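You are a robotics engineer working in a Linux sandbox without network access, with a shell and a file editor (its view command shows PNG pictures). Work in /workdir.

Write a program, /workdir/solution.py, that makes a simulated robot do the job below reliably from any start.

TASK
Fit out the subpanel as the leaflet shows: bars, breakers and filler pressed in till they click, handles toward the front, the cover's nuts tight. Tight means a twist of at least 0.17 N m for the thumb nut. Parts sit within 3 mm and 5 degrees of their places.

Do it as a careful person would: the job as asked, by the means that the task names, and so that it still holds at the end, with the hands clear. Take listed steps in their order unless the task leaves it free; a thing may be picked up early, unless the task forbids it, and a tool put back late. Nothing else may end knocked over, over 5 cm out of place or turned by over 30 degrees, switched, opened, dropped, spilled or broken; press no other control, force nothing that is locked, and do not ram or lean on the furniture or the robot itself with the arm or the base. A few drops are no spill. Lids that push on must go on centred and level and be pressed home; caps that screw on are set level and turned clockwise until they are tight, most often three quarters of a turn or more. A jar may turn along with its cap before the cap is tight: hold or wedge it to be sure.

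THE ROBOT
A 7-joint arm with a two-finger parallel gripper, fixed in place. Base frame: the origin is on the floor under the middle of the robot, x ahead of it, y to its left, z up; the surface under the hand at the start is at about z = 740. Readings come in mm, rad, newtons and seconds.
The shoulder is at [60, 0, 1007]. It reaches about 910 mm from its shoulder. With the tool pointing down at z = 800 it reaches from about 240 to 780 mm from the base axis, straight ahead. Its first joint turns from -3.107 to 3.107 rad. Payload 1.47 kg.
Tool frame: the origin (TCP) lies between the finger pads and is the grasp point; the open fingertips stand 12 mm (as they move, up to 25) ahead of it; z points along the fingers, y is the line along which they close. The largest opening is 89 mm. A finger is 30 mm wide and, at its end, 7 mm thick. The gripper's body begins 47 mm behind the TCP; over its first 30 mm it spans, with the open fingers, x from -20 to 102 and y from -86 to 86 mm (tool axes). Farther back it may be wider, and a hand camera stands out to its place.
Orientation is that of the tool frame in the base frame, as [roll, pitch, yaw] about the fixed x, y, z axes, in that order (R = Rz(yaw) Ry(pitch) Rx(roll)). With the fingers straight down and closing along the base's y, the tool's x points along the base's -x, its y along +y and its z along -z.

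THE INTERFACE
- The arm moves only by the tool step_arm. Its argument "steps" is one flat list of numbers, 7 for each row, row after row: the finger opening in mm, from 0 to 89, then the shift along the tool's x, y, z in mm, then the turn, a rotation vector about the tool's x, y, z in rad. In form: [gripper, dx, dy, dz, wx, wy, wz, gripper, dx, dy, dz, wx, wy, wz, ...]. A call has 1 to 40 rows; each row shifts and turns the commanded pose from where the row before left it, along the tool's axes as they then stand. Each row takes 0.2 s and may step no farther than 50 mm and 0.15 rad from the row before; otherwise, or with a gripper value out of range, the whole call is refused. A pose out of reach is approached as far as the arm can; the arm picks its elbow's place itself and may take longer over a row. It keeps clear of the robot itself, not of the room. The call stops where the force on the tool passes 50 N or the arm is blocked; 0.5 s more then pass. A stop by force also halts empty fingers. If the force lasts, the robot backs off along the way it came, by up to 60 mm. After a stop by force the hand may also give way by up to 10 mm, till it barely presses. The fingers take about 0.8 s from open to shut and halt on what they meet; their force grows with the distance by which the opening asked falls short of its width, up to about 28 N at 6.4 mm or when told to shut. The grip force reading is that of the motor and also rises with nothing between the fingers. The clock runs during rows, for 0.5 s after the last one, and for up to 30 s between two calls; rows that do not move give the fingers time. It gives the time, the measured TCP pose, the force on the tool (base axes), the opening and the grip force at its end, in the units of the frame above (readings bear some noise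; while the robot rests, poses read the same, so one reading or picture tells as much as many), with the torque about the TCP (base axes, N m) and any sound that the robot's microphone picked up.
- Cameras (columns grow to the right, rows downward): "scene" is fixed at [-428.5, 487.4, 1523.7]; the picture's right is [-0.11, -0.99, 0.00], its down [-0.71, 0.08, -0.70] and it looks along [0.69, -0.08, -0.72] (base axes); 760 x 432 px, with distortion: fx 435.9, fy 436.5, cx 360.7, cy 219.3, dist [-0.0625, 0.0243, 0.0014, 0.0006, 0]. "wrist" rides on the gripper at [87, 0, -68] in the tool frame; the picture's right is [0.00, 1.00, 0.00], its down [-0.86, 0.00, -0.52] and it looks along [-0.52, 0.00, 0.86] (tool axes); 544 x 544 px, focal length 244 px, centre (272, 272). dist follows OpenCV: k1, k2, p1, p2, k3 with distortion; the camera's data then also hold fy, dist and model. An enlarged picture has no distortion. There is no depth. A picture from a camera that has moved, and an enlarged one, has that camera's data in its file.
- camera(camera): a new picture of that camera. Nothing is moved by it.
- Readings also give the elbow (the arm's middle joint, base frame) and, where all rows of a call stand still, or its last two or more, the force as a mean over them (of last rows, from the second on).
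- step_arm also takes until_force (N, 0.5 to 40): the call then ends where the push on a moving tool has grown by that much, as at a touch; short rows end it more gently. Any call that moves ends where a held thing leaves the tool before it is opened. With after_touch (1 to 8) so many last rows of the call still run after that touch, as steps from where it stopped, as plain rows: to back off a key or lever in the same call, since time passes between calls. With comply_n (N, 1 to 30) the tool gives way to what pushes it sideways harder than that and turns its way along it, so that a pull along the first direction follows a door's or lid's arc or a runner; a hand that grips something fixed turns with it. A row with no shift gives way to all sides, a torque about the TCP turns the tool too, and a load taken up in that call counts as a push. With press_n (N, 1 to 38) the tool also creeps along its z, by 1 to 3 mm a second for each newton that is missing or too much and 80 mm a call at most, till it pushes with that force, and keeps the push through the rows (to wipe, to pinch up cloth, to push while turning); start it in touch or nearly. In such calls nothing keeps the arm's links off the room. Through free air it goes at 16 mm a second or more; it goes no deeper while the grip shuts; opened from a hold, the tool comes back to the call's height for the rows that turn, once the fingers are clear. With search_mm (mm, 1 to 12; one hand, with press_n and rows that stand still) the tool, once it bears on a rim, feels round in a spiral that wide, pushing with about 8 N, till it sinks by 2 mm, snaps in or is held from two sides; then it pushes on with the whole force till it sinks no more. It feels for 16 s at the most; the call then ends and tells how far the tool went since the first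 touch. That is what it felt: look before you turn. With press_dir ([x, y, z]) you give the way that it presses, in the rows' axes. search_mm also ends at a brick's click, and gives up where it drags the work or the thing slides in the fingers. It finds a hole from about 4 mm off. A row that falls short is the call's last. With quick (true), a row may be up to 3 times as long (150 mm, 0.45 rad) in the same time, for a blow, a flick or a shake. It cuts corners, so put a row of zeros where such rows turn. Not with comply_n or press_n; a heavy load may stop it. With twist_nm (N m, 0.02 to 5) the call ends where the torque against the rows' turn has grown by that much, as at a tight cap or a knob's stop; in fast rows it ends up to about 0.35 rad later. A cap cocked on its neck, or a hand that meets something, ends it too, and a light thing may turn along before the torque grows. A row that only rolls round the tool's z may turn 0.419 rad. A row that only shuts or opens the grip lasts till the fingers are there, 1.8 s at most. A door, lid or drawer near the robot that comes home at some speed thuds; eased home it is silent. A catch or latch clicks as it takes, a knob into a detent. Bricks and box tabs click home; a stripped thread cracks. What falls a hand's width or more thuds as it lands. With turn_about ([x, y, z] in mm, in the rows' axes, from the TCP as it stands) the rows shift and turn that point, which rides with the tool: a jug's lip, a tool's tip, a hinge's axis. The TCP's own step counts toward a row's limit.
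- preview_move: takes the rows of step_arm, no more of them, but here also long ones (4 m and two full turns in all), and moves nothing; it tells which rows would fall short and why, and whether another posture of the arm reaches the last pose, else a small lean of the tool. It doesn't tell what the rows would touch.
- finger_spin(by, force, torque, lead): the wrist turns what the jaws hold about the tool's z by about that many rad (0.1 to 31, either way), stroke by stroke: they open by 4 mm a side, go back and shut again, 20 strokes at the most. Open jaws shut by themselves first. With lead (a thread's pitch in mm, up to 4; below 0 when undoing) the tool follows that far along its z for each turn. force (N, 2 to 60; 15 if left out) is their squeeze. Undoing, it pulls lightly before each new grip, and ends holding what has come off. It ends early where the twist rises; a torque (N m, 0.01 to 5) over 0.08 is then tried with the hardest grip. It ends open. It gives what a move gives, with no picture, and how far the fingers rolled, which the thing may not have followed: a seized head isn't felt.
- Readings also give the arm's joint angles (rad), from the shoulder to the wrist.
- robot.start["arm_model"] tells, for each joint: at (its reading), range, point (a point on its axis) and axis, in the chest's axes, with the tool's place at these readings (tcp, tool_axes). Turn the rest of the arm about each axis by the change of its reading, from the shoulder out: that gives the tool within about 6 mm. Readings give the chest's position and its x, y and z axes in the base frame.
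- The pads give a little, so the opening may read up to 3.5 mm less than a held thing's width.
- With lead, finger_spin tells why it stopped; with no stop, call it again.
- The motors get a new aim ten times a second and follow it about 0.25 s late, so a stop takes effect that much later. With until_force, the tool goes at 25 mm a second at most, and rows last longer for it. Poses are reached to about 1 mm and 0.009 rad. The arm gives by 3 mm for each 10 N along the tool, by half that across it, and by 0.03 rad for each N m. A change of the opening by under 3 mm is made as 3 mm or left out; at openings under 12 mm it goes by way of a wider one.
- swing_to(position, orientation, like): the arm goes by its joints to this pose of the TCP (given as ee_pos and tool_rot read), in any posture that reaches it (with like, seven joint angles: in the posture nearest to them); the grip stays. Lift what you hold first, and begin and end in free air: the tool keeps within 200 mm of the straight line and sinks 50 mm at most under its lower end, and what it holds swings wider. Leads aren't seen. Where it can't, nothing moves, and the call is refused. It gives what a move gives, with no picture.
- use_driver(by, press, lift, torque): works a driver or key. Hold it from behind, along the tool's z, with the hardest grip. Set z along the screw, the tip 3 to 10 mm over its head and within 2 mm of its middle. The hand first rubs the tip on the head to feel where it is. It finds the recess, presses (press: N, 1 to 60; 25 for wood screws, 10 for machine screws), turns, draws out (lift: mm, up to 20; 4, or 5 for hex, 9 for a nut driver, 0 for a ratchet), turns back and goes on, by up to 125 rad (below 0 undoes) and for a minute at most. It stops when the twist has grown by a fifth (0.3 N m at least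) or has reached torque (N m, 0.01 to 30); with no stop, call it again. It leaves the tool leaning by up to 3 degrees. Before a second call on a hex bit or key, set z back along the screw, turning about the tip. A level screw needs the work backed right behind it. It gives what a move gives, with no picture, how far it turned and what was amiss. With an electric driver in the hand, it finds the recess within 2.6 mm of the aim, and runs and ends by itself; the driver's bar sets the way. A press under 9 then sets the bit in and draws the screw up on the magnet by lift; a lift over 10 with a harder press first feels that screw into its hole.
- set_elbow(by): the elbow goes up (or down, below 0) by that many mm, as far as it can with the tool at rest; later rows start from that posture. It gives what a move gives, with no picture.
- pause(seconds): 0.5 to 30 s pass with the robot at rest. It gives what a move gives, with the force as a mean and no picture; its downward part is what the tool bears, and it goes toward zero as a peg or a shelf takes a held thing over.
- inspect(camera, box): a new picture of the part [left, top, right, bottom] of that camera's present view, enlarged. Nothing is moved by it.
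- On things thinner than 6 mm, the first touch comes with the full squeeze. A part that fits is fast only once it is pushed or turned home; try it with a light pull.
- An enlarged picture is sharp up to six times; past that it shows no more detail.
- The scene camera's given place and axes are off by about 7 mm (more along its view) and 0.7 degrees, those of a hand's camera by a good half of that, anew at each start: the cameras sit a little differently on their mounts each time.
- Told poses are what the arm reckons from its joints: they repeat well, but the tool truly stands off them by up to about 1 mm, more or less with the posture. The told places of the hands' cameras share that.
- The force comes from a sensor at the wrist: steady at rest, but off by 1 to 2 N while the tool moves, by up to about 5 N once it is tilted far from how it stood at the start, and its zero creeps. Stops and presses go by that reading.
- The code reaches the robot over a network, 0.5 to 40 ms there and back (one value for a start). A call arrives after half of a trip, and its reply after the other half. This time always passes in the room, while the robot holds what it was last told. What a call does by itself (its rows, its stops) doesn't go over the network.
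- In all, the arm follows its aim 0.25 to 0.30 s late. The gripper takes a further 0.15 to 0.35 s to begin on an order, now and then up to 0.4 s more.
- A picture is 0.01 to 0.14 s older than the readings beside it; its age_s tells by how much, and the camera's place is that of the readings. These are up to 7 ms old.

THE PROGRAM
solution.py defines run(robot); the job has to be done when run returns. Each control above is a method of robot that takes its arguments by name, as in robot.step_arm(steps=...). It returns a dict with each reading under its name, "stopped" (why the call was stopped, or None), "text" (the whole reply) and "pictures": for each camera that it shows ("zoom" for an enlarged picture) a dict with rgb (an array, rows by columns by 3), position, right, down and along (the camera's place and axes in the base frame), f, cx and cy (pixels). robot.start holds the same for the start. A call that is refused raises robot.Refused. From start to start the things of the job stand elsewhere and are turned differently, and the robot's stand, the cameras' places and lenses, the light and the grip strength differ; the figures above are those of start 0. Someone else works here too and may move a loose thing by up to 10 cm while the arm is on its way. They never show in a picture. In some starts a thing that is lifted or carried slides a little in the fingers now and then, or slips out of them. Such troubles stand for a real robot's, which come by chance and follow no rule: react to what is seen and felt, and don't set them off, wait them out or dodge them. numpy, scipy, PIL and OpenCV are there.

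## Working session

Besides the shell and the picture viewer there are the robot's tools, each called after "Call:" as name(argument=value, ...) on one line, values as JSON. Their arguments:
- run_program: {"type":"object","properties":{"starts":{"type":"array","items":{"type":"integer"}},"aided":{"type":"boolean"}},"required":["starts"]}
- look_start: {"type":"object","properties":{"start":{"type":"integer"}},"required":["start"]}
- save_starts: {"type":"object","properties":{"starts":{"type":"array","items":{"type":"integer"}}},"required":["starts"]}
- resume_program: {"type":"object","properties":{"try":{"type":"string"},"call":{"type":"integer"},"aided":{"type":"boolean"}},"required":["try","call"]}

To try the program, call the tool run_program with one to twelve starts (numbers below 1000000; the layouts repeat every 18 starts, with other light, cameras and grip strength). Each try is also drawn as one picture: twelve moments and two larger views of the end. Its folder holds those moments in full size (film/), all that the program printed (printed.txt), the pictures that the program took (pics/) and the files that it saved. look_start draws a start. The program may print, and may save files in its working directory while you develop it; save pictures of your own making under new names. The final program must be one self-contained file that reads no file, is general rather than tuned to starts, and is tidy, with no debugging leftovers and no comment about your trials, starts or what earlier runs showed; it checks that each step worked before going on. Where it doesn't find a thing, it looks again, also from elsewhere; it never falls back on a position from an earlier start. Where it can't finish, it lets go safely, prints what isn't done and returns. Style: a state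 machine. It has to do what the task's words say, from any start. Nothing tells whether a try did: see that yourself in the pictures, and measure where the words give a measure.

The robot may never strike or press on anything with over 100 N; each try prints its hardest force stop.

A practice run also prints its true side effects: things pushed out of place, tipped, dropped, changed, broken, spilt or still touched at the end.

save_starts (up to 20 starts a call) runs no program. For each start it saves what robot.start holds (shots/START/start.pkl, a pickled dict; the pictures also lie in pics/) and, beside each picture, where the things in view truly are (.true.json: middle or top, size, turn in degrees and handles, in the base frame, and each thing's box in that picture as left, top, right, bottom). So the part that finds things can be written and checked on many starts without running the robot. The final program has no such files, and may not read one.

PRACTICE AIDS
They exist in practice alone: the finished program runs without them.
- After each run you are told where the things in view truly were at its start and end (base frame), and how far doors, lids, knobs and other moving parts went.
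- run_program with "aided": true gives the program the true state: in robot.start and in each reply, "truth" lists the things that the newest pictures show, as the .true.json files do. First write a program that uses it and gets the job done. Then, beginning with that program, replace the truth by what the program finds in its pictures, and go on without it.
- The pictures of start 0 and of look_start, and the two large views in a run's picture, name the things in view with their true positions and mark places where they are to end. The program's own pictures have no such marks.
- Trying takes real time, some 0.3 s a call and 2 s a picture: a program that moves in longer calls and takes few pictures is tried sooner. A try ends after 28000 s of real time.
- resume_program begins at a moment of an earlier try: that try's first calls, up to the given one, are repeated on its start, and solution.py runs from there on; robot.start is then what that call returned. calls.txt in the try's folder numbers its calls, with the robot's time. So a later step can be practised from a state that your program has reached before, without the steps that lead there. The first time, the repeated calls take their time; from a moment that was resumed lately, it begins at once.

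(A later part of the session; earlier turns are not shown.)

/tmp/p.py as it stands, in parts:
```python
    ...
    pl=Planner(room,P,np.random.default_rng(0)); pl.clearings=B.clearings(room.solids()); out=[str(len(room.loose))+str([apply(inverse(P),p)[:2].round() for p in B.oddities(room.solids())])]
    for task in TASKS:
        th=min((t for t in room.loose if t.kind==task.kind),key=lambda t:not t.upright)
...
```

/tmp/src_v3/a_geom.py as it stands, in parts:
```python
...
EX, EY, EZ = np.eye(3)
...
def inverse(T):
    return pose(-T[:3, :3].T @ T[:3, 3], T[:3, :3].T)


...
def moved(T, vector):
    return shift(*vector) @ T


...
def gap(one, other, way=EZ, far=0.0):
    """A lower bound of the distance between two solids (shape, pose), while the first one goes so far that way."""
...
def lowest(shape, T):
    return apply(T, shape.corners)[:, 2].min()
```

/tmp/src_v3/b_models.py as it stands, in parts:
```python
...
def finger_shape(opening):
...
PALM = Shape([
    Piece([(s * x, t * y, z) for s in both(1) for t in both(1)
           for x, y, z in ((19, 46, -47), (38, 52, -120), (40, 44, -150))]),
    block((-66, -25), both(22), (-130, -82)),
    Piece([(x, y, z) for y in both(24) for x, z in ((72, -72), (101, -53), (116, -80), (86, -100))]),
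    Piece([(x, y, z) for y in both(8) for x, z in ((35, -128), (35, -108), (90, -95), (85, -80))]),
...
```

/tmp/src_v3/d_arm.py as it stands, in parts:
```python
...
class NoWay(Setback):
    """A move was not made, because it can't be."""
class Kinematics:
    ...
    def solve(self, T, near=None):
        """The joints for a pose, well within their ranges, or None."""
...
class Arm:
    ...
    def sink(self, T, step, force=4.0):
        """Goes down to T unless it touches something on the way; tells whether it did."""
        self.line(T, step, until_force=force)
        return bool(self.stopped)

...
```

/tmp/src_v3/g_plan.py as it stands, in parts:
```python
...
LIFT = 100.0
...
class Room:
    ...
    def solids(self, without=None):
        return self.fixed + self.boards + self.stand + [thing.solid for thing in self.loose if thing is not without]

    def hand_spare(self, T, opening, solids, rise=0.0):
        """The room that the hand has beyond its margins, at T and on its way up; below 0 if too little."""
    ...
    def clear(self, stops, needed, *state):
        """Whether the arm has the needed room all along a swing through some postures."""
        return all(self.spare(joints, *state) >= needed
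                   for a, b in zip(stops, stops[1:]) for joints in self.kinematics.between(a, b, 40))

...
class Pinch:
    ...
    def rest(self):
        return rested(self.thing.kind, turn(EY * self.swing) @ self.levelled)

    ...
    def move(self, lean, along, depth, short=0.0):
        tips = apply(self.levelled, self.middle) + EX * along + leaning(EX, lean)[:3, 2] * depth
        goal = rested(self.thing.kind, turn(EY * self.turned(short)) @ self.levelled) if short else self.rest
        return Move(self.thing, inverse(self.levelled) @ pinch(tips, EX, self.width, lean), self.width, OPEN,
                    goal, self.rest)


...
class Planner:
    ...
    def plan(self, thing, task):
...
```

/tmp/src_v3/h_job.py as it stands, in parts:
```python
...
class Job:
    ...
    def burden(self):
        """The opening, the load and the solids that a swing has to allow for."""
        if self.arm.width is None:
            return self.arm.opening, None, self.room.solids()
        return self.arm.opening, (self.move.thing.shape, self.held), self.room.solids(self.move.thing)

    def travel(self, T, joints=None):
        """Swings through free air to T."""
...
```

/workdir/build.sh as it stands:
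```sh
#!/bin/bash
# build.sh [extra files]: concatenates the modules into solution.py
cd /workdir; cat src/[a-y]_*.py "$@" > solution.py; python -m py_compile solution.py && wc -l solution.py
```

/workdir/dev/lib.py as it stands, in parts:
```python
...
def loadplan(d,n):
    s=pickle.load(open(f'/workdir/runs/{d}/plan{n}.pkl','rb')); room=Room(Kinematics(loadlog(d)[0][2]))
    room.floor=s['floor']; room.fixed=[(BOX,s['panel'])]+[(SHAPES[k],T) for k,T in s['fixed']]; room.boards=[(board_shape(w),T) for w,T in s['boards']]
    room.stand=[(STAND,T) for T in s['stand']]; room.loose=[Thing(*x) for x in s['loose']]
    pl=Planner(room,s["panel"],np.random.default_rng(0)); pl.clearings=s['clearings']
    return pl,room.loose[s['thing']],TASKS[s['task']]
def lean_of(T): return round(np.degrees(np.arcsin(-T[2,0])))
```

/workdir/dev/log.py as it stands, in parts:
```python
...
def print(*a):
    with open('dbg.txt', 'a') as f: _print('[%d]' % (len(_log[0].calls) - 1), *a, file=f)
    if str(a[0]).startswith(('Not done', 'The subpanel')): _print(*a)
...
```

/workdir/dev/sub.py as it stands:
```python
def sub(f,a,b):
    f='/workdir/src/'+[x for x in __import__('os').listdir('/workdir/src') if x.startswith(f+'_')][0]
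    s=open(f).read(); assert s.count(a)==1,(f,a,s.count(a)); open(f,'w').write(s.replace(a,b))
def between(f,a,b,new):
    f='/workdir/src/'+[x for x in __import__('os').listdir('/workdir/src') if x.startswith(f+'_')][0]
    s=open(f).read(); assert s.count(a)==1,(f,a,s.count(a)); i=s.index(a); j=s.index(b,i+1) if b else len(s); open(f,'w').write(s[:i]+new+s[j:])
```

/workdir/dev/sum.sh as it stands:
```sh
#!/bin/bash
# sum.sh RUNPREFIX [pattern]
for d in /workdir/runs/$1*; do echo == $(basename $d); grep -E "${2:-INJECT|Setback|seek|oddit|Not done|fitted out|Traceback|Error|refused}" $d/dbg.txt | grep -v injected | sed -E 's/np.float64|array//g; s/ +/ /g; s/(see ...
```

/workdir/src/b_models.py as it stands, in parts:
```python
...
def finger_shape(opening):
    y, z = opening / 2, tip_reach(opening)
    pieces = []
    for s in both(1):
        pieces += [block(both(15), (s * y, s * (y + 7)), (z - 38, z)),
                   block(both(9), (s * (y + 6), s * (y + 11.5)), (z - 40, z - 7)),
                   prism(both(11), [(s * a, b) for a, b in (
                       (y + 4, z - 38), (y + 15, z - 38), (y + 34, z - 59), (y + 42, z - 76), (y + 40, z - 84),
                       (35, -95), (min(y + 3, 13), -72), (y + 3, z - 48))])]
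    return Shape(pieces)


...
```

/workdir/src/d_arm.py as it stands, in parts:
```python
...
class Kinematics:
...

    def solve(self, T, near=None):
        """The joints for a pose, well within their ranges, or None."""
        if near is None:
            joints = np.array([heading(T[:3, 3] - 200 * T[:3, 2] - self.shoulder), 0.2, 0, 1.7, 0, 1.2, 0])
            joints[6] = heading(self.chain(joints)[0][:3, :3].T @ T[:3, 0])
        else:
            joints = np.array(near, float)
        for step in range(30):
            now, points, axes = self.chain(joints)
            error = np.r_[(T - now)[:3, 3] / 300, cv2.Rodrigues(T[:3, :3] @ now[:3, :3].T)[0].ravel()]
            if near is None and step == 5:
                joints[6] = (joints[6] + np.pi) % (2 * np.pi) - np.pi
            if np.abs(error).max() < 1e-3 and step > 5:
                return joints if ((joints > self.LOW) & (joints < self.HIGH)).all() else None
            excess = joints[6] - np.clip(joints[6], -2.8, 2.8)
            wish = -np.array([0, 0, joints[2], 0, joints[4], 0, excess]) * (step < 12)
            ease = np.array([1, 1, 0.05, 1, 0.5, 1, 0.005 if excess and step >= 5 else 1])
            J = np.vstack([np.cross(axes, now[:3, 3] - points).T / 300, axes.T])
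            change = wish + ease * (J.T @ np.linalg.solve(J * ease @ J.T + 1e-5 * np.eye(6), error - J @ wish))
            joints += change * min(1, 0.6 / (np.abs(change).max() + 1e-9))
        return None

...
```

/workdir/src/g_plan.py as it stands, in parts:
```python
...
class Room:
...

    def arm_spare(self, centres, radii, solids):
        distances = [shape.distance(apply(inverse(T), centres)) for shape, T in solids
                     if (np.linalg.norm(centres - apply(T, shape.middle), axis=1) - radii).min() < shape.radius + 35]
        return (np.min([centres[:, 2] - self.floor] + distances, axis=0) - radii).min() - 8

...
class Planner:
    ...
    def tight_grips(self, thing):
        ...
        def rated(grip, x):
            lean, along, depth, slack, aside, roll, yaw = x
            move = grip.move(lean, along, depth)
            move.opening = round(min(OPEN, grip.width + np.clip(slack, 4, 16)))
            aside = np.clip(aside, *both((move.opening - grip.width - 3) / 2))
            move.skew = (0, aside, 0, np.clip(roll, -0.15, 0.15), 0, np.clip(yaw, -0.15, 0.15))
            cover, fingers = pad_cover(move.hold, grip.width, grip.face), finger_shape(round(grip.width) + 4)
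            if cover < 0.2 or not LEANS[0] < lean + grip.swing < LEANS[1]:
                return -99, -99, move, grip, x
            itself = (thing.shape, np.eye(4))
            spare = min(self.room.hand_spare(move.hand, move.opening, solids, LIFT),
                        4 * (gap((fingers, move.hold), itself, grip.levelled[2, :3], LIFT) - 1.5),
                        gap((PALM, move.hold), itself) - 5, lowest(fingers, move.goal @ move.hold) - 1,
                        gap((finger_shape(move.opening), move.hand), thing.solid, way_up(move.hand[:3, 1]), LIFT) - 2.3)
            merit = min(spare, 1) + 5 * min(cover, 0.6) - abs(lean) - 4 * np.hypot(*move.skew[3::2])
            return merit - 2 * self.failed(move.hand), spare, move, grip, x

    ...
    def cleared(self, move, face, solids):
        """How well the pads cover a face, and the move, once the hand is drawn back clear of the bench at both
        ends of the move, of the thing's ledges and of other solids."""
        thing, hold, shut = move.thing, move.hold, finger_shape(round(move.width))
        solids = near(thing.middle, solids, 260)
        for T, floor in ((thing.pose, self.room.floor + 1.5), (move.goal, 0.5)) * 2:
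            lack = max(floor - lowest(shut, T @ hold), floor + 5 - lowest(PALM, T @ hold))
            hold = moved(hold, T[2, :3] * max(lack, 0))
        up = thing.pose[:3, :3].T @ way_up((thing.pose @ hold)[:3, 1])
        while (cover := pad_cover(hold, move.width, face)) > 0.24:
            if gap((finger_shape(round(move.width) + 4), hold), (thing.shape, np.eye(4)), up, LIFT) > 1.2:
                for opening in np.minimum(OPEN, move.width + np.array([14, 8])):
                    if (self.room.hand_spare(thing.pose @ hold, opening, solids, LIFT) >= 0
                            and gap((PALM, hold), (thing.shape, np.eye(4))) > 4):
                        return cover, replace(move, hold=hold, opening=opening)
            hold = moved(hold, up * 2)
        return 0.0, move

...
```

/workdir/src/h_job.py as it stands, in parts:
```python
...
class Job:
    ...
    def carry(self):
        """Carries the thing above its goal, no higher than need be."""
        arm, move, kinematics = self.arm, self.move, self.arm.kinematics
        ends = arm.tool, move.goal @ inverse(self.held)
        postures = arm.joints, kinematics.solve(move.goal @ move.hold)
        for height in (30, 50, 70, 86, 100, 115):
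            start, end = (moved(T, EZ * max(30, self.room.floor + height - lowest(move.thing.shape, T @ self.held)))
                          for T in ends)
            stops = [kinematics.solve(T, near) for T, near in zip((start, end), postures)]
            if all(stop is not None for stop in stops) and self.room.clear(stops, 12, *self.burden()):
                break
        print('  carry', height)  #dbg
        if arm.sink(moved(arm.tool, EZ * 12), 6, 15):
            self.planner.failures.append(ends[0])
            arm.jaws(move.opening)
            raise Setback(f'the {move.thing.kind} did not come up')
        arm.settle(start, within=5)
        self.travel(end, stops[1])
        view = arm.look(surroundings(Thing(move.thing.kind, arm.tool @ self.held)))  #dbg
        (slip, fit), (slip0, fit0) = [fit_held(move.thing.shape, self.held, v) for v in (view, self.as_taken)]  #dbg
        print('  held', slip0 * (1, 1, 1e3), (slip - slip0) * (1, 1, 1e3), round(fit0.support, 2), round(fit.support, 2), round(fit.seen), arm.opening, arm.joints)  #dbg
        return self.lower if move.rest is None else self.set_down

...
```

```bash
cd /workdir && python - <<'E'
import sys; sys.path.insert(0,'dev')
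from sub import *
sub('b','(s * (y + 6), s * (y + 11.5))','(s * (y + 6), s * (y + 13.5))')
sub('d','''    def solve(self, T, near=None):
        """The joints for a pose, well within their ranges, or None."""''','''    def solve(self, T, near=None, leeway=0.0):
        """The joints for a pose, well within their ranges, or None. With leeway they may come closer to the ends."""''')
sub('d','''                return joints if ((joints > self.LOW) & (joints < self.HIGH)).all() else None''','''                return joints if ((joints > self.LOW - leeway) & (joints < self.HIGH + leeway)).all() else None''')
between('h','''        ends = arm.tool, move.goal @ inverse(self.held)''','''        if arm.sink(moved(arm.tool, EZ * 12), 6, 15):''','''        ends = arm.tool, move.goal @ inverse(self.held)
        postures = arm.joints, kinematics.solve(move.goal @ move.hold, leeway=0.08)
        ways = []
        for height in (30, 50, 70, 86, 100, 115):
            tops = [moved(T, EZ * max(30, self.room.floor + height - lowest(move.thing.shape, T @ self.held)))
                    for T in ends]
            stops = [kinematics.solve(T, near, 0.08) for T, near in zip(tops, postures)]
            if all(stop is not None for stop in stops):
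                ways.append((*tops, stops[1]))
                if self.room.clear(stops, 12, *self.burden()):
                    break
        if not ways:
            raise NoWay(f'there is no way to carry the {move.thing.kind}')
        start, end, joints = ways[-1]
        print('  carry', height)  #dbg
''')
sub('h','self.travel(end, stops[1])','self.travel(end, joints)')
sub('g','''    def arm_spare(self''','''    def grip_spare(self, move, solids):
        """The room that the hand has as it goes in open, and as it comes out shut."""
        shut = finger_shape(round(move.width)), move.thing.pose @ move.hold
        return min([self.hand_spare(move.hand, move.opening, solids, LIFT)]
                   + [gap(shut, solid, EZ, LIFT) - 0.5 for solid in solids])

    def arm_spare(self''')
sub('g','''            spare = min(self.room.hand_spare(move.hand, move.opening, solids, LIFT),''','''            spare = min(self.room.grip_spare(move, solids),''')
sub('g','''                    if (self.room.hand_spare(thing.pose @ hold, opening, solids, LIFT) >= 0
                            and gap((PALM, hold), (thing.shape, np.eye(4))) > 4):
                        return cover, replace(move, hold=hold, opening=opening)''','''                    drawn = replace(move, hold=hold, opening=opening)
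                    if self.room.grip_spare(drawn, solids) >= 0 and gap((PALM, hold), (thing.shape, np.eye(4))) > 4:
                        return cover, drawn''')
E
cat > /tmp/w.py <<'E'
exec(open('/workdir/dev/lib.py').read())
for d,n in [('020_start3',871),('020_start2',668),('020_start2',1055),('020_start5',898),('020_start3',350),('020_start3',407),('020_start3',516),('020_start5',310),('020_start2',314),('020_start2',485)]:
    pl,th,task=loadplan(d,n); t=time.time(); m=pl.plan(th,task)
    S=pl.room.solids(th)
    print(d,n,th.kind,round(time.time()-t,1),m and (m.thing is th,round(m.width),round(m.opening),np.round(m.skew,2),lean_of(m.hand),m.rest[2,:3],[round(float(min(gap((finger_shape(o),m.hand),s) for s in S)),1) for o in (round(m.width),round(m.opening))]))
E
python /tmp/w.py; cat /tmp/t.py
```

```text
020_start3 871 single breaker 7.6 (True, 25, 39, array([0, 0, 0, 0, 0, 0]), 5, array([-0.,  0.,  1.]), [1.0, 3.5])
020_start2 668 arc fault breaker 7.2 (True, 25, 39, array([0, 0, 0, 0, 0, 0]), 4, array([0., 0., 1.]), [1.1, 4.9])
020_start2 1055 single breaker 8.0 (True, 25, 39, array([0, 0, 0, 0, 0, 0]), 4, array([ 0., -0.,  1.]), [0.7, 5.0])
020_start5 898 arc fault breaker 7.2 (True, 25, 39, array([0, 0, 0, 0, 0, 0]), 5, array([-0., -0.,  1.]), [0.8, 4.9])
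020_start3 350 terminal bar 1.5 (True, 18, 32, array([0, 0, 0, 0, 0, 0]), 19, array([-0., -1., -0.]), [0.7, 2.8])
020_start3 407 terminal bar 1.6 (True, 18, 32, array([0, 0, 0, 0, 0, 0]), 19, array([-0., -1., -0.]), [0.8, 3.4])
020_start3 516 terminal bar 1.5 (True, 18, 32, array([0, 0, 0, 0, 0, 0]), 19, array([ 0., -1., -0.]), [0.8, 3.1])
020_start5 310 double breaker 13.1 (True, 74, 82, array([0, 0, 0, 0, 0, 0]), -10, array([ 1., -0.,  0.]), [2.7, 2.2])
020_start2 314 terminal bar 7.6 (True, 18, 26, array([ 0.  , -1.26,  0.  , -0.05,  0.  ,  0.05]), 16, array([0., 1., 0.]), [3.6, 3.0])
020_start2 485 double breaker 10.4 (True, 74, 88, array([0, 0, 0, 0, 0, 0]), 0, array([ 1., -0., -0.]), [1.2, 6.2])
exec(open('/workdir/dev/lib.py').read())
def desc(m):
    if not m: return None
    return f"w{m.width:.0f}/{m.opening:.0f} lean {lean_of(m.hand)}->{lean_of(m.goal@m.hold)} skew {np.round(m.skew,2)[[1,3,5]]} up {m.rest[2,:3].round(1)}"
def test(pl,th,task):
    t=time.time(); TIGHT[:]=[]; m=pl.plan(th,task)
    print(th.kind,apply(inverse(pl.panel),th.middle).round(),th.pose[2,:3].round(2),'->',desc(m),[(round(o[0],1),round(o[1],1),round(o[2].width),round(pad_cover(o[2].hold,o[3].width,o[3].face),2)) for o in TIGHT[:2]],round(time.time()-t),'s',flush=True)
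if __name__=='__main__':
  if sys.argv[1]=='a':
    for d,n in (('019_start3',413),('019_start5',533)): test(*loadplan(d,n))
    d='019_start2'; C=loadlog(d); P,M=pickle.load(open(glob.glob(f'runs/{d}/ref*.pkl')[0],'rb'))
    n=max(int(l[1:].split(']')[0]) for l in open(f'runs/{d}/printed.txt') if 'Done:' in l)
    clues=[Clue(v,[],u) for u,v in zip(logviews(C,M,range(n-12,n+1))[-4:],logviews(C,M,range(1308,1321))[-4:])]
    pl,_,task=loadplan(d,max(int(f.split('plan')[1][:-4]) for f in glob.glob(f'runs/{d}/plan*')))
    sc,th=seek(['double breaker'],clues,P[:3,3],180,P[2,3],pl.room.fixed,np.random.default_rng(0)); pl.room.loose=[t for t in pl.room.loose if t.kind!=th.kind]+[th]
    test(pl,th,task); show([overlay(c.view,[th.solid],.9,.6) for c in clues[1:3]],2)
  else:
   for d in ('017_start1','017_start9'):
    C=loadlog(d); P,M,D=pickle.load(open(f'runs/{d}/drops.pkl','rb')); room=Room(Kinematics(C[0][2])); room.floor=P[2,3]; room.fixed=[(BOX,P)]
    pl=Planner(room,P,np.random.default_rng(0)); pl.clearings=(apply(P,[(400,-100,0),(450,0,0),(300,-150,0)]),np.ones(3)*100)
    for kind,a,b in D[:-1]:
        A,B=[logviews(C,M,range(x[0]+1,x[1]+1))[-4:] for x in (a,b)]
        print=lambda *a,**k:None
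        sc,th=seek([kind],[Clue(v,[],u) for u,v in zip(A,B)],P[:3,3],180,P[2,3],[(BOX,P)],np.random.default_rng(0)); room.loose=[th]
        del print
        test(pl,th,[t for t in TASKS if t.kind==kind][0])
```

```bash
cd /workdir && ./build.sh dev/log.py dev/inject.py && (python /tmp/t.py b 2>&1 | cut -c1-200 > /tmp/tb.txt &) ; timeout 560 python /tmp/p.py $(cd runs; ls -d 012_start*) > /tmp/pp.txt 2>&1; grep -c . /tmp/pp.txt; grep -E "NO PLAN|OTHER|Error|^012" /tmp/pp.txt | tr '\n' ' '; cat /tmp/tb.txt
```

```text
2284 solution.py
11
012_start0 ValueError: min() iterable argument is empty 
```

```bash
cd /workdir && cat /tmp/pp.txt; cat /tmp/tb.txt; ls runs | tr '\n' ' '
```

```text
012_start0
   12[array([ -79., -160.])]
   left termi: lean 0->0 w18/32 [ -49. -172.]->[ 522. -159.] 1.3s
   left termi: lean -60->21 w80/89 [ 520. -150.]->[ 520. -150.] 0.2s
   right term: lean 0->0 w18/32 [  49. -150.]->[ 522. -159.] 1.8s
   right term: lean -60->21 w80/89 [ 520. -150.]->[ 520. -150.] 0.2s
   double bre: lean 10->-69 w74/88 [374.  77.]->[460.  60.] 2.1s
Traceback (most recent call last):
  File "/tmp/p.py", line 10, in <module>
    th=min((t for t in room.loose if t.kind==task.kind),key=lambda t:not t.upright)
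ValueError: min() iterable argument is empty
002_start1 003_start1 004_start1 005_start1 006_start1 007_start1 008_start1 009_start1 010_start1 011_start1 012_start0 012_start1 012_start2 012_start3 012_start4 012_start5 012_start6 012_start7 012_start8 013_start1 013_start9 014_start1 014_start9 015_start1 015_start9 016_start10 016_start11 016_start12 016_start13 017_start1 017_start9 018_start10 018_start6 019_start2 019_start3 019_start5 020_start2 020_start3 020_start5 
```

```bash
cd /workdir && sed -i 's/^    for task in TASKS:/    if len(room.loose)<12: print(d,len(V),"MISSING",Counter(W)-Counter(t.kind for t in room.loose)); continue\n    for task in TASKS:/' /tmp/p.py; timeout 570 python /tmp/p.py 012_start{1,2,3,4,5,6,7,8} > /tmp/pp.txt 2>&1; grep -E "NO PLAN|OTHER|Error|^012" /tmp/pp.txt | tr '\n' ' '; cat /tmp/tb.txt
```

```text
012_start1 2 MISSING Counter({'arc fault breaker': 2, 'single breaker': 2, 'thumb nut': 2, 'terminal bar': 1, 'double breaker': 1, 'ground fault breaker': 1, 'filler plate': 1}) 012_start2 012_start3 012_start4 012_start5 012_start6 012_start7 012_start8 ground fault breaker [36. -1. 45.] [ 0.99 -0.02  0.14] -> w74/88 lean 20->-62 skew [0 0 0] up [-0. -0.  1.] [] 1 s
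double breaker [49. 55. 66.] [-0.07  0.04 -1.  ] -> w50/64 lean 20->-68 skew [0 0 0] up [-0.  1. -0.] [] 2 s
single breaker [56. 51. 51.] [-0.25  0.03  0.97] -> w25/39 lean 0->-2 skew [0 0 0] up [0. 0. 1.] [] 3 s
filler plate [-49. -45.  61.] [-0.    0.22  0.98] -> w24/38 lean -10->3 skew [0 0 0] up [0. 0. 1.] [] 1 s
terminal bar [ -3. -51.  30.] [ 0.26 -0.96 -0.1 ] -> w18/32 lean 20->5 skew [0 0 0] up [ 0. -1.  0.] [] 1 s
single breaker [ 22. -57.  45.] [ 0.97 -0.14  0.2 ] -> w74/88 lean 15->-63 skew [0 0 0] up [-0.  0.  1.] [] 1 s
arc fault breaker [104.  31.  43.] [ 0.73 -0.27 -0.63] -> w25/39 lean -3->-72 skew [0 0 0] up [ 0. -1. -0.] [] 7 s
arc fault breaker [28. 42. 45.] [-1.   -0.04  0.03] -> w74/82 lean 15->-62 skew [0 0 0] up [ 0. -0.  1.] [] 1 s
thumb nut [ 39. -78.  28.] [ 1.   -0.    0.04] -> w24/30 lean 4->8 skew [1.5  0.11 0.09] up [ 0.9 -0.4 -0. ] [(np.float64(1.3), np.float64(-0.3), 24, np.float64(0.44)), (np.float64(1.2), np.float64(-0
single breaker [-94.  35.  42.] [0.91 0.4  0.09] -> w46/60 lean 20->-4 skew [0 0 0] up [1. 0. 0.] [] 3 s
filler plate [-25.  36.  35.] [ 0.15 -0.09  0.98] -> w28/36 lean 10->1 skew [0 0 0] up [-0. -0.  1.] [] 1 s
ground fault breaker [-48.  33.  66.] [ 0.51 -0.62 -0.59] -> w25/39 lean -13->-58 skew [0 0 0] up [-0. -1. -0.] [] 6 s
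double breaker [ 16. -42.  51.] [-0.95 -0.12 -0.3 ] -> w74/88 lean 20->-67 skew [0 0 0] up [ 0. -0.  1.] [] 0 s
terminal bar [76.  1. 36.] [-0.    1.   -0.03] -> w18/32 lean 0->0 skew [0 0 0] up [-0.  1. -0.] [] 1 s
thumb nut [-3.  9. 34.] [ 0.55 -0.   -0.83] -> w24/33 lean 0->-59 skew [-1.47  0.01 -0.  ] up [0.9 0.4 0. ] [(np.float64(3.0), np.float64(0.4), 24, np.float64(0.52)), (np.float64(2.9), np.float64(0.4)
single breaker [87. -3. 65.] [-0.93 -0.22  0.28] -> w74/88 lean 10->-63 skew [0 0 0] up [-0. -0.  1.] [] 1 s
```

Call:
run_program(starts=[2,3,5,7,8,14])

```text
start 2: the program ran to its end; ended at 3324 s after 2094 calls; force stops 0; side effects: none; picture: runs/021_start2/film.png
truly, at the start (base frame, mm): panel cover middle [110.0, 598.0, 769.0], turned -135.0 degrees; terminal bar middle [134.0, 394.0, 745.0], turned 135.0 degrees; terminal bar middle [315.0, 200.0, 745.0], turned 33.0 degrees; double breaker middle [653.0, 177.0, 774.0], turned -25.0 degrees; arc fault breaker middle [430.0, 191.0, 774.0], turned -46.0 degrees; single breaker middle [570.0, 233.0, 752.0], turned 9.0 degrees; ground fault breaker middle [585.0, 88.0, 774.0], turned -54.0 degrees; single breaker middle [506.0, 166.0, 774.0], turned -45.0 degrees; arc fault breaker middle [545.0, 359.0, 774.0], turned -10.0 degrees; filler plate middle [501.0, 67.0, 750.0], turned -132.0 degrees; thumb nut middle [267.0, 250.0, 747.0], turned -26.0 degrees; thumb nut middle [382.0, 73.0, 747.0], turned -33.0 degrees
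truly, at the end (base frame, mm): panel cover middle [339.0, 410.0, 821.0], turned -45.0 degrees; double breaker middle [304.0, 482.0, 796.0], turned -45.0 degrees; arc fault breaker middle [331.0, 455.0, 796.0], turned -45.0 degrees; single breaker middle [349.0, 437.0, 796.0], turned -45.0 degrees; ground fault breaker middle [367.0, 420.0, 796.0], turned -45.0 degrees; single breaker middle [385.0, 402.0, 796.0], turned -45.0 degrees; arc fault breaker middle [403.0, 384.0, 796.0], turned -45.0 degrees; filler plate middle [421.0, 365.0, 817.0], turned 135.0 degrees; thumb nut middle [245.0, 490.0, 819.0], turned 171.0 degrees; thumb nut middle [419.0, 316.0, 819.0], turned 46.0 degrees; subpanel leaflet middle [433.0, 710.0, 873.0], turned -48.0 degrees
solution.py:1218: RuntimeWarning: divide by zero encountered in divide
  along = tangents[..., :2] - points[..., :2] * (tangents[..., 2:] / points[..., 2:])
The subpanel is fitted out.
cpu 269 calls 2095 pics 442

start 3: the program ran to its end; ended at 963 s after 643 calls; force stops 0; side effects: none; picture: runs/021_start3/film.png
truly, at the start (base frame, mm): panel cover middle [180.0, 527.0, 769.0], turned -135.0 degrees; terminal bar middle [241.0, 273.0, 745.0], turned -98.0 degrees; terminal bar middle [320.0, 207.0, 745.0], turned -84.0 degrees; double breaker middle [756.0, 148.0, 774.0], turned -48.0 degrees; arc fault breaker middle [490.0, 150.0, 774.0], turned -56.0 degrees; single breaker middle [680.0, 192.0, 752.0], turned 147.0 degrees; ground fault breaker middle [641.0, 15.0, 752.0], turned -147.0 degrees; single breaker middle [562.0, 83.0, 774.0], turned -48.0 degrees; arc fault breaker middle [586.0, 223.0, 774.0], turned -53.0 degrees; filler plate middle [518.0, -27.0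, 750.0], turned -178.0 degrees; thumb nut middle [405.0, 55.0, 747.0], turned -59.0 degrees; thumb nut middle [542.0, 127.0, 747.0], turned -50.0 degrees
truly, at the end (base frame, mm): panel cover middle [180.0, 527.0, 769.0], turned -135.0 degrees; terminal bar middle [287.0, 346.0, 764.0], turned 136.0 degrees; terminal bar middle [320.0, 207.0, 745.0], turned -84.0 degrees; double breaker middle [756.0, 148.0, 774.0], turned -48.0 degrees; arc fault breaker middle [490.0, 150.0, 774.0], turned -56.0 degrees; single breaker middle [680.0, 192.0, 752.0], turned 147.0 degrees; ground fault breaker middle [641.0, 15.0, 752.0], turned -147.0 degrees; single breaker middle [562.0, 83.0, 774.0], turned -48.0 degrees; arc fault breaker middle [586.0, 223.0, 774.0], turned -53.0 degrees; filler plate middle [518.0, -27.0, 750.0], turned -178.0 degrees; thumb nut middle [405.0, 55.0, 747.0], turned -59.0 degrees; thumb nut middle [542.0, 127.0, 747.0], turned -50.0 degrees; subpanel leaflet middle [522.0, 635.0, 873.0], turned -40.0 degrees
Not done: left terminal bar, right terminal bar, double breaker in slot 1-2, arc fault breaker in slot 3, arc fault breaker in slot 7, single breaker in slot 4, ground fault breaker in slot 5, single breaker in slot 6, cover, left thumb nut, right thumb nut, filler in slot 8
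cpu 219 calls 644 pics 190

start 5: the program ran to its end; ended at 3599 s after 2306 calls; force stops 0; side effects: none; picture: runs/021_start5/film.png
truly, at the start (base frame, mm): panel cover middle [180.0, 527.0, 769.0], turned -135.0 degrees; terminal bar middle [255.0, 231.0, 749.0], turned -35.0 degrees; terminal bar middle [358.0, 162.0, 745.0], turned -23.0 degrees; double breaker middle [713.0, 118.0, 774.0], turned -43.0 degrees; arc fault breaker middle [502.0, 139.0, 774.0], turned -74.0 degrees; single breaker middle [594.0, 251.0, 774.0], turned -43.0 degrees; ground fault breaker middle [656.0, 46.0, 752.0], turned 159.0 degrees; single breaker middle [564.0, 93.0, 774.0], turned -23.0 degrees; arc fault breaker middle [600.0, 188.0, 774.0], turned -49.0 degrees; filler plate middle [602.0, -47.0, 750.0], turned 56.0 degrees; thumb nut middle [426.0, 116.0, 747.0], turned -50.0 degrees; thumb nut middle [473.0, 48.0, 747.0], turned -18.0 degrees
truly, at the end (base frame, mm): panel cover middle [410.0, 340.0, 821.0], turned -45.0 degrees; double breaker middle [375.0, 412.0, 796.0], turned -45.0 degrees; arc fault breaker middle [402.0, 385.0, 796.0], turned -45.0 degrees; single breaker middle [455.0, 331.0, 796.0], turned -46.0 degrees; ground fault breaker middle [437.0, 349.0, 796.0], turned -45.0 degrees; single breaker middle [419.0, 367.0, 796.0], turned -45.0 degrees; arc fault breaker middle [473.0, 312.0, 796.0], turned -45.0 degrees; filler plate middle [492.0, 295.0, 817.0], turned -45.0 degrees; thumb nut middle [490.0, 245.0, 819.0], turned -115.0 degrees; thumb nut middle [316.0, 419.0, 819.0], turned -23.0 degrees; subpanel leaflet middle [478.0, 670.0, 873.0], turned -39.0 degrees
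The subpanel is fitted out.
cpu 334 calls 2307 pics 506

start 7: the program ran to its end; ended at 4022 s after 2547 calls; force stops 0; side effects: none; picture: runs/021_start7/film.png
truly, at the start (base frame, mm): panel cover middle [191.0, 584.0, 769.0], turned 34.0 degrees; terminal bar middle [271.0, 284.0, 745.0], turned -100.0 degrees; terminal bar middle [405.0, 185.0, 749.0], turned -53.0 degrees; double breaker middle [735.0, 44.0, 765.0], turned -149.0 degrees; arc fault breaker middle [558.0, 177.0, 774.0], turned -56.0 degrees; single breaker middle [705.0, 222.0, 774.0], turned -53.0 degrees; ground fault breaker middle [620.0, 13.0, 774.0], turned -64.0 degrees; single breaker middle [634.0, 155.0, 774.0], turned -18.0 degrees; arc fault breaker middle [640.0, 285.0, 774.0], turned -67.0 degrees; filler plate middle [355.0, 254.0, 750.0], turned 128.0 degrees; thumb nut middle [453.0, 130.0, 747.0], turned -33.0 degrees; thumb nut middle [497.0, 108.0, 747.0], turned -14.0 degrees
truly, at the end (base frame, mm): panel cover middle [447.0, 374.0, 821.0], turned -45.0 degrees; double breaker middle [410.0, 447.0, 796.0], turned -45.0 degrees; arc fault breaker middle [437.0, 420.0, 796.0], turned -45.0 degrees; single breaker middle [455.0, 402.0, 796.0], turned -45.0 degrees; ground fault breaker middle [473.0, 384.0, 796.0], turned -45.0 degrees; single breaker middle [491.0, 366.0, 796.0], turned -45.0 degrees; arc fault breaker middle [509.0, 348.0, 796.0], turned -45.0 degrees; filler plate middle [542.0, 334.0, 787.0], turned -24.0 degrees; thumb nut middle [351.0, 455.0, 819.0], turned 2.0 degrees; thumb nut middle [525.0, 281.0, 819.0], turned -108.0 degrees; subpanel leaflet middle [554.0, 692.0, 873.0], turned -36.0 degrees
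Not done: filler in slot 8
cpu 263 calls 2548 pics 625

start 8: the program ran to its end; ended at 2094 s after 1200 calls; force stops 0; side effects: sub bar0 on the floor; picture: runs/021_start8/film.png
truly, at the start (base frame, mm): panel cover middle [145.0, 633.0, 769.0], turned -135.0 degrees; terminal bar middle [211.0, 360.0, 745.0], turned -58.0 degrees; terminal bar middle [290.0, 295.0, 745.0], turned 40.0 degrees; double breaker middle [709.0, 263.0, 774.0], turned -28.0 degrees; arc fault breaker middle [485.0, 248.0, 774.0], turned -42.0 degrees; single breaker middle [650.0, 328.0, 774.0], turned -61.0 degrees; ground fault breaker middle [620.0, 170.0, 774.0], turned -77.0 degrees; single breaker middle [573.0, 223.0, 774.0], turned -52.0 degrees; arc fault breaker middle [541.0, 342.0, 752.0], turned -12.0 degrees; filler plate middle [722.0, 95.0, 750.0], turned -15.0 degrees; thumb nut middle [305.0, 244.0, 747.0], turned -79.0 degrees; thumb nut middle [470.0, 139.0, 747.0], turned -31.0 degrees
truly, at the end (base frame, mm): panel cover middle [145.0, 633.0, 769.0], turned -135.0 degrees; terminal bar middle [111.0, 315.0, 5.0], turned 23.0 degrees; terminal bar middle [536.0, 76.0, 745.0], turned 59.0 degrees; double breaker middle [709.0, 263.0, 774.0], turned -28.0 degrees; single breaker middle [650.0, 328.0, 774.0], turned -61.0 degrees; ground fault breaker middle [620.0, 170.0, 774.0], turned -77.0 degrees; thumb nut middle [305.0, 244.0, 747.0], turned -79.0 degrees; thumb nut middle [470.0, 139.0, 747.0], turned -31.0 degrees
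Not done: left terminal bar, right terminal bar, double breaker in slot 1-2, arc fault breaker in slot 3, arc fault breaker in slot 7, single breaker in slot 4, ground fault breaker in slot 5, single breaker in slot 6, cover, left thumb nut, right thumb nut, filler in slot 8
cpu 169 calls 1201 pics 329

start 14: the program ran to its end; ended at 2711 s after 1948 calls; force stops 0; side effects: sub bar0 on the floor; picture: runs/021_start14/film.png
truly, at the start (base frame, mm): panel cover middle [145.0, 704.0, 769.0], turned -135.0 degrees; terminal bar middle [158.0, 450.0, 749.0], turned -75.0 degrees; terminal bar middle [336.0, 304.0, 745.0], turned -129.0 degrees; double breaker middle [697.0, 233.0, 774.0], turned -32.0 degrees; arc fault breaker middle [478.0, 300.0, 774.0], turned -52.0 degrees; single breaker middle [646.0, 380.0, 774.0], turned -48.0 degrees; ground fault breaker middle [491.0, 164.0, 774.0], turned -37.0 degrees; single breaker middle [576.0, 243.0, 774.0], turned -33.0 degrees; arc fault breaker middle [573.0, 406.0, 774.0], turned -17.0 degrees; filler plate middle [455.0, 340.0, 750.0], turned -51.0 degrees; thumb nut middle [385.0, 235.0, 747.0], turned 38.0 degrees; thumb nut middle [444.0, 230.0, 747.0], turned -57.0 degrees
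truly, at the end (base frame, mm): 
Not done: right terminal bar, double breaker in slot 1-2, arc fault breaker in slot 3, arc fault breaker in slot 7, single breaker in slot 4, ground fault breaker in slot 5, single breaker in slot 6, cover, left thumb nut, right thumb nut, filler in slot 8
cpu 304 calls 1949 pics 549
```

```bash
cd /workdir; for s in 3 8 14; do dev/sum.sh 021_start$s 'INJECT|Setback|seek|Not done|Traceback|Done|plan |set down' 150 | head -42; done
```

```text
== 021_start3
[82] plan terminal bar [-110, -180, 0.], [-0, -0, 1.] from [ -73.59 -166.44 3.85] lean [-60, 14] 80 89 False
[99] set down -0.20147968855962972 [ 0.4 -0.3 -0.2] [ 1.46 -0.06 -0.27 2.91 0.93 0.1 1.79]
[110] plan terminal bar final from [-107.14 -182.29 8.35] lean [0, 0] 10 28 False
[122] INJECT left terminal bar 0.76 [-72. -88. 89.]
[168] seek ['terminal bar'] [0.5, [289, 348, 765.], [0.01, 0.28, 0.96]
[169] Setback in plan: there is no way to take the terminal bar
[211] seek ['terminal bar'] [0.49, [290, 348, 766.], [0. , 0.27, 0.96]
[212] Setback in plan: there is no way to take the terminal bar
[254] seek ['terminal bar'] [0.64, [287, 346, 764.], [-0. , -0.02, 1. ]
[255] Setback in plan: there is no way to take the terminal bar
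[297] seek ['terminal bar'] [0.52, [289, 348, 765.], [0.01, 0.29, 0.96]
[298] Setback in plan: there is no way to take the terminal bar
[340] seek ['terminal bar'] [0.78, [287, 346, 764.], [-0. , -0.03, 1. ]
[341] Setback in plan: there is no way to take the terminal bar
[383] seek ['terminal bar'] [0.54, [289, 348, 765.], [0.01, 0.3 , 0.95]
[384] Setback in plan: there is no way to take the terminal bar
[426] seek ['terminal bar'] [0.49, [289, 348, 765.], [0.01, 0.29, 0.96]
[427] Setback in plan: there is no way to take the terminal bar
[469] seek ['terminal bar'] [0.48, [289, 348, 765.], [0.01, 0.31, 0.95]
[470] Setback in plan: there is no way to take the terminal bar
[512] seek ['terminal bar'] [0.47, [289, 348, 766.], [-0. , -0.28, 0.96]
[513] Setback in plan: there is no way to take the terminal bar
[555] seek ['terminal bar'] [0.69, [287, 346, 765.], [0. , 0.03, 1. ]
[556] Setback in plan: there is no way to take the terminal bar
[598] seek ['terminal bar'] [0.76, [287, 346, 765.], [-0. , -0.03, 1. ]
[599] Setback in plan: there is no way to take the terminal bar
[641] seek ['terminal bar'] [0.52, [289, 348, 765.], [0.01, 0.29, 0.96]
[642] Setback in plan: there is no way to take the terminal bar
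[643] Not done: left terminal bar, right terminal bar, double breaker in slot 1-2, arc fault breaker in slot 3, arc fault breaker in slot 7, single br
== 021_start8
[82] plan terminal bar [ 408, -147, 5.], [-0, 1, 0.] from [ 46.5 -165.9 4.35] lean [0, 0] 18 32 False
[88] Setback in take: the hand met something at the terminal bar
[125] plan terminal bar [ 408, -147, 5.], [-0, 1, 0.] from [ 17.2 -169.08 4.3 ] lean [0, 0] 18 26 False
[144] set down -0.4128103981718141 [0. 0.1 0.2] [ 0.13 0.41 -0.02 2.15 0.02 0.59 2.08]
[155] plan terminal bar [ 400, -150, 0.], [0, 0, 1.] from [ 399.45 -149.92 4.45] lean [-50, 24] 80 89 False
[174] Setback in carry: the thing slipped out of the fingers
[211] plan terminal bar [-110, -180, 0.], [ 0, -0, 1.] from [ -55.74 -176.97 4.32] lean [-55, 19] 80 89 False
[228] Setback in carry: the thing slipped out of the fingers
[271] seek ['terminal bar'] []
[287] seek ['terminal bar'] []
[299] seek ['terminal bar'] [0.12, [116, 353, 748.], [ 0. , -0.23, -0.97]
[318] seek ['terminal bar'] [0.15, [135, 325, 740.], [-0. , -0.69, -0.72]
[318] Setback in study: the terminal bar is not where it was
[361] seek ['terminal bar'] []
[377] seek ['terminal bar'] []
[389] seek ['terminal bar'] [0.14, [ 99, 364, 744.], [-0. , -0.38, -0.93]
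[408] seek ['terminal bar'] [0.12, [110, 351, 742.], [ 0. , 0.53, -0.85]
[408] Setback in study: the terminal bar is not where it was
[451] seek ['terminal bar'] []
[467] seek ['terminal bar'] []
[483] seek ['terminal bar'] [0.13, [ 85, 380, 747.], [ 0. , 0.15, -0.99]
[502] seek ['terminal bar'] [0.12, [ 95, 366, 742.], [ 0. , 0.48, -0.88]
[502] Setback in study: the terminal bar is not where it was
[545] seek ['terminal bar'] []
[561] seek ['terminal bar'] []
[577] seek ['terminal bar'] [0.14, [ 70, 392, 744.], [ 0. , -0.36, -0.93]
[596] seek ['terminal bar'] [0.17, [ 53, 407, 740.], [-0. , 0.72, -0.7 ]
[596] Setback in study: the terminal bar is not where it was
[639] seek ['terminal bar'] []
[655] seek ['terminal bar'] []
[671] seek ['terminal bar'] [0.13, [ 58, 404, 744.], [ 0. , -0.36, -0.93]
[693] seek ['terminal bar'] [0.18, [ 45, 415, 740.], [ 0. , -0.71, -0.7 ]
[693] Setback in study: the terminal bar is not where it was
[736] seek ['terminal bar'] []
[752] seek ['terminal bar'] []
[774] seek ['terminal bar'] [0.19, [ 47, 417, 746.], [ 0.01, 0.16, -0.99]
[804] seek ['terminal bar'] [0.14, [ 32, 428, 740.], [-0. , 0.21, -0.98]
[804] Setback in study: the terminal bar is not where it was
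[847] seek ['terminal bar'] []
[863] seek ['terminal bar'] []
[882] seek ['terminal bar'] [0.16, [ 45, 420, 746.], [ 0. , -0.12, -0.99]
== 021_start14
[79] plan terminal bar final from [-106.81 -199.78 8.93] lean [0, 0] 10 28 False
[92] INJECT left terminal bar 0.82 [-69. -85. 87.]
[138] seek ['terminal bar'] [0.29, [275, 502, 775.], [-0.01, 0.89, 0.45]
[139] plan terminal bar [ 10, -180, 0.], [0, 0, 1.] from [-60.41 -80.29 34.44] lean [0, -47] 80 89 False
[161] set down 4.382842105981126 [-0.5 0.8 -0.7] [ 1.49 0.47 -0.05 2.17 -0.88 1.05 2.59]
[184] seek ['terminal bar'] [1.05, [260, 379, 745.], [-0. , 1. , -0.05]
[184] plan terminal bar [ 10, -180, 0.], [-0, 0, 1.] from [ 16. -178.24 5. ] lean [-60, 21] 80 89 False
[206] Setback in set_down: the thing slipped out of the fingers
[243] plan terminal bar [ 460, -120, 0.], [ 0, -0, 1.] from [ 122.13 -177.79 4.67] lean [-55, 26] 80 89 False
[265] set down -0.03818543823899745 [-0.6 0.4 -0.8] [ 0.08 0.48 -0.01 2.26 -0.72 -0.08 -2.53]
[278] plan terminal bar final from [ 459.05 -120.38 9.72] lean [0, 0] 10 28 False
[295] Setback in carry: the thing slipped out of the fingers
[332] plan terminal bar final from [422.83 -98.14 9.43] lean [0, 0] 10 28 False
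[349] INJECT left terminal bar 0.59 [146. -24. 101.]
[395] seek ['filler plate'] []
[407] seek ['filler plate'] [0.66, [496, 385, 749.], [-0. , 0.02, -1. ]
[414] plan terminal bar [ 16, -173, 5.], [-0, 1, 0.] from [ 13.98 -192.86 5.05] lean [0, 0] 18 32 False
[435] set down 0.2701118167126424 [-0.2 0.4 -0.5] [ 1.12 0.24 -0.02 2.4 0.01 0.49 2.6 ]
[446] plan terminal bar [ 10, -180, 0.], [0, 0, 1.] from [ 10.35 -180.04 4.59] lean [-60, 21] 80 89 False
[466] set down 0.19764114400402377 [-1. 0.1 -0.3] [ 2.67 -1. -1.77 2.58 -1.81 0.8 -1.99]
[477] plan terminal bar final from [ 10.23 -181.57 9.93] lean [0, 0] 10 28 False
[490] Setback in carry: the thing slipped out of the fingers
[533] seek ['terminal bar', 'filler plate'] []
[545] seek ['terminal bar', 'filler plate'] [0.03, [215, 460, 748.], [ 0.14, -0.25, 0.96]
[557] seek ['terminal bar', 'filler plate'] [0.64, [495, 385, 748.], [-0. , 0.02, -1. ]
[570] seek ['terminal bar'] []
[582] seek ['terminal bar'] []
[594] seek ['terminal bar'] [0.08, [214, 333, 765.], [ 0.13, -0.96, -0.26]
[601] plan filler plate [ 430, -150, 20.], [-0, 0, -1.] from [178.09 -7.16 9.8 ] lean [0, 0] 24 38 False
[621] set down -0.2743875991858431 [-0.1 -0.3 -0.4] [ 0.21 0.46 -0.01 2.02 0.02 0.66 -2.63]
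[632] plan arc fault breaker [ 550, -120, 0.], [0, 0, 1.] from [219.32 64.12 32.47] lean [0, 0] 25 33 False
[653] set down 6.373396918038225 [ 0. 0. -0.6] [ 0.04 0.72 0.04 1.55 -0.02 0.87 -2.61]
[664] plan terminal bar [ 125, -172, 5.], [-0, 1, -0.] from [183.73 48.6 4.52] lean [-10, -10] 18 32 False
[685] set down -0.6322612914258343 [ 0.2 -0.5 0. ] [ 0.64 0.27 0.08 2.33 0.2 0.66 -2.36]
[696] plan terminal bar [ 130, -180, 0.], [0, 0, 1.] from [ 130.51 -179.85 4.96] lean [-55, 26] 80 89 False
[717] set down 0.20413001093277217 [-0.8 0.1 -0.3] [ 0.72 0.15 0.06 2.6 -1.67 0.21 -1.03]
[728] plan terminal bar final from [ 128.92 -181.55 8.92] lean [0, 0] 10 28 False
[773] Done: left terminal bar
[773] Setback in choose: no terminal bar is in sight
[815] seek ['terminal bar'] []
[827] seek ['terminal bar'] []
```

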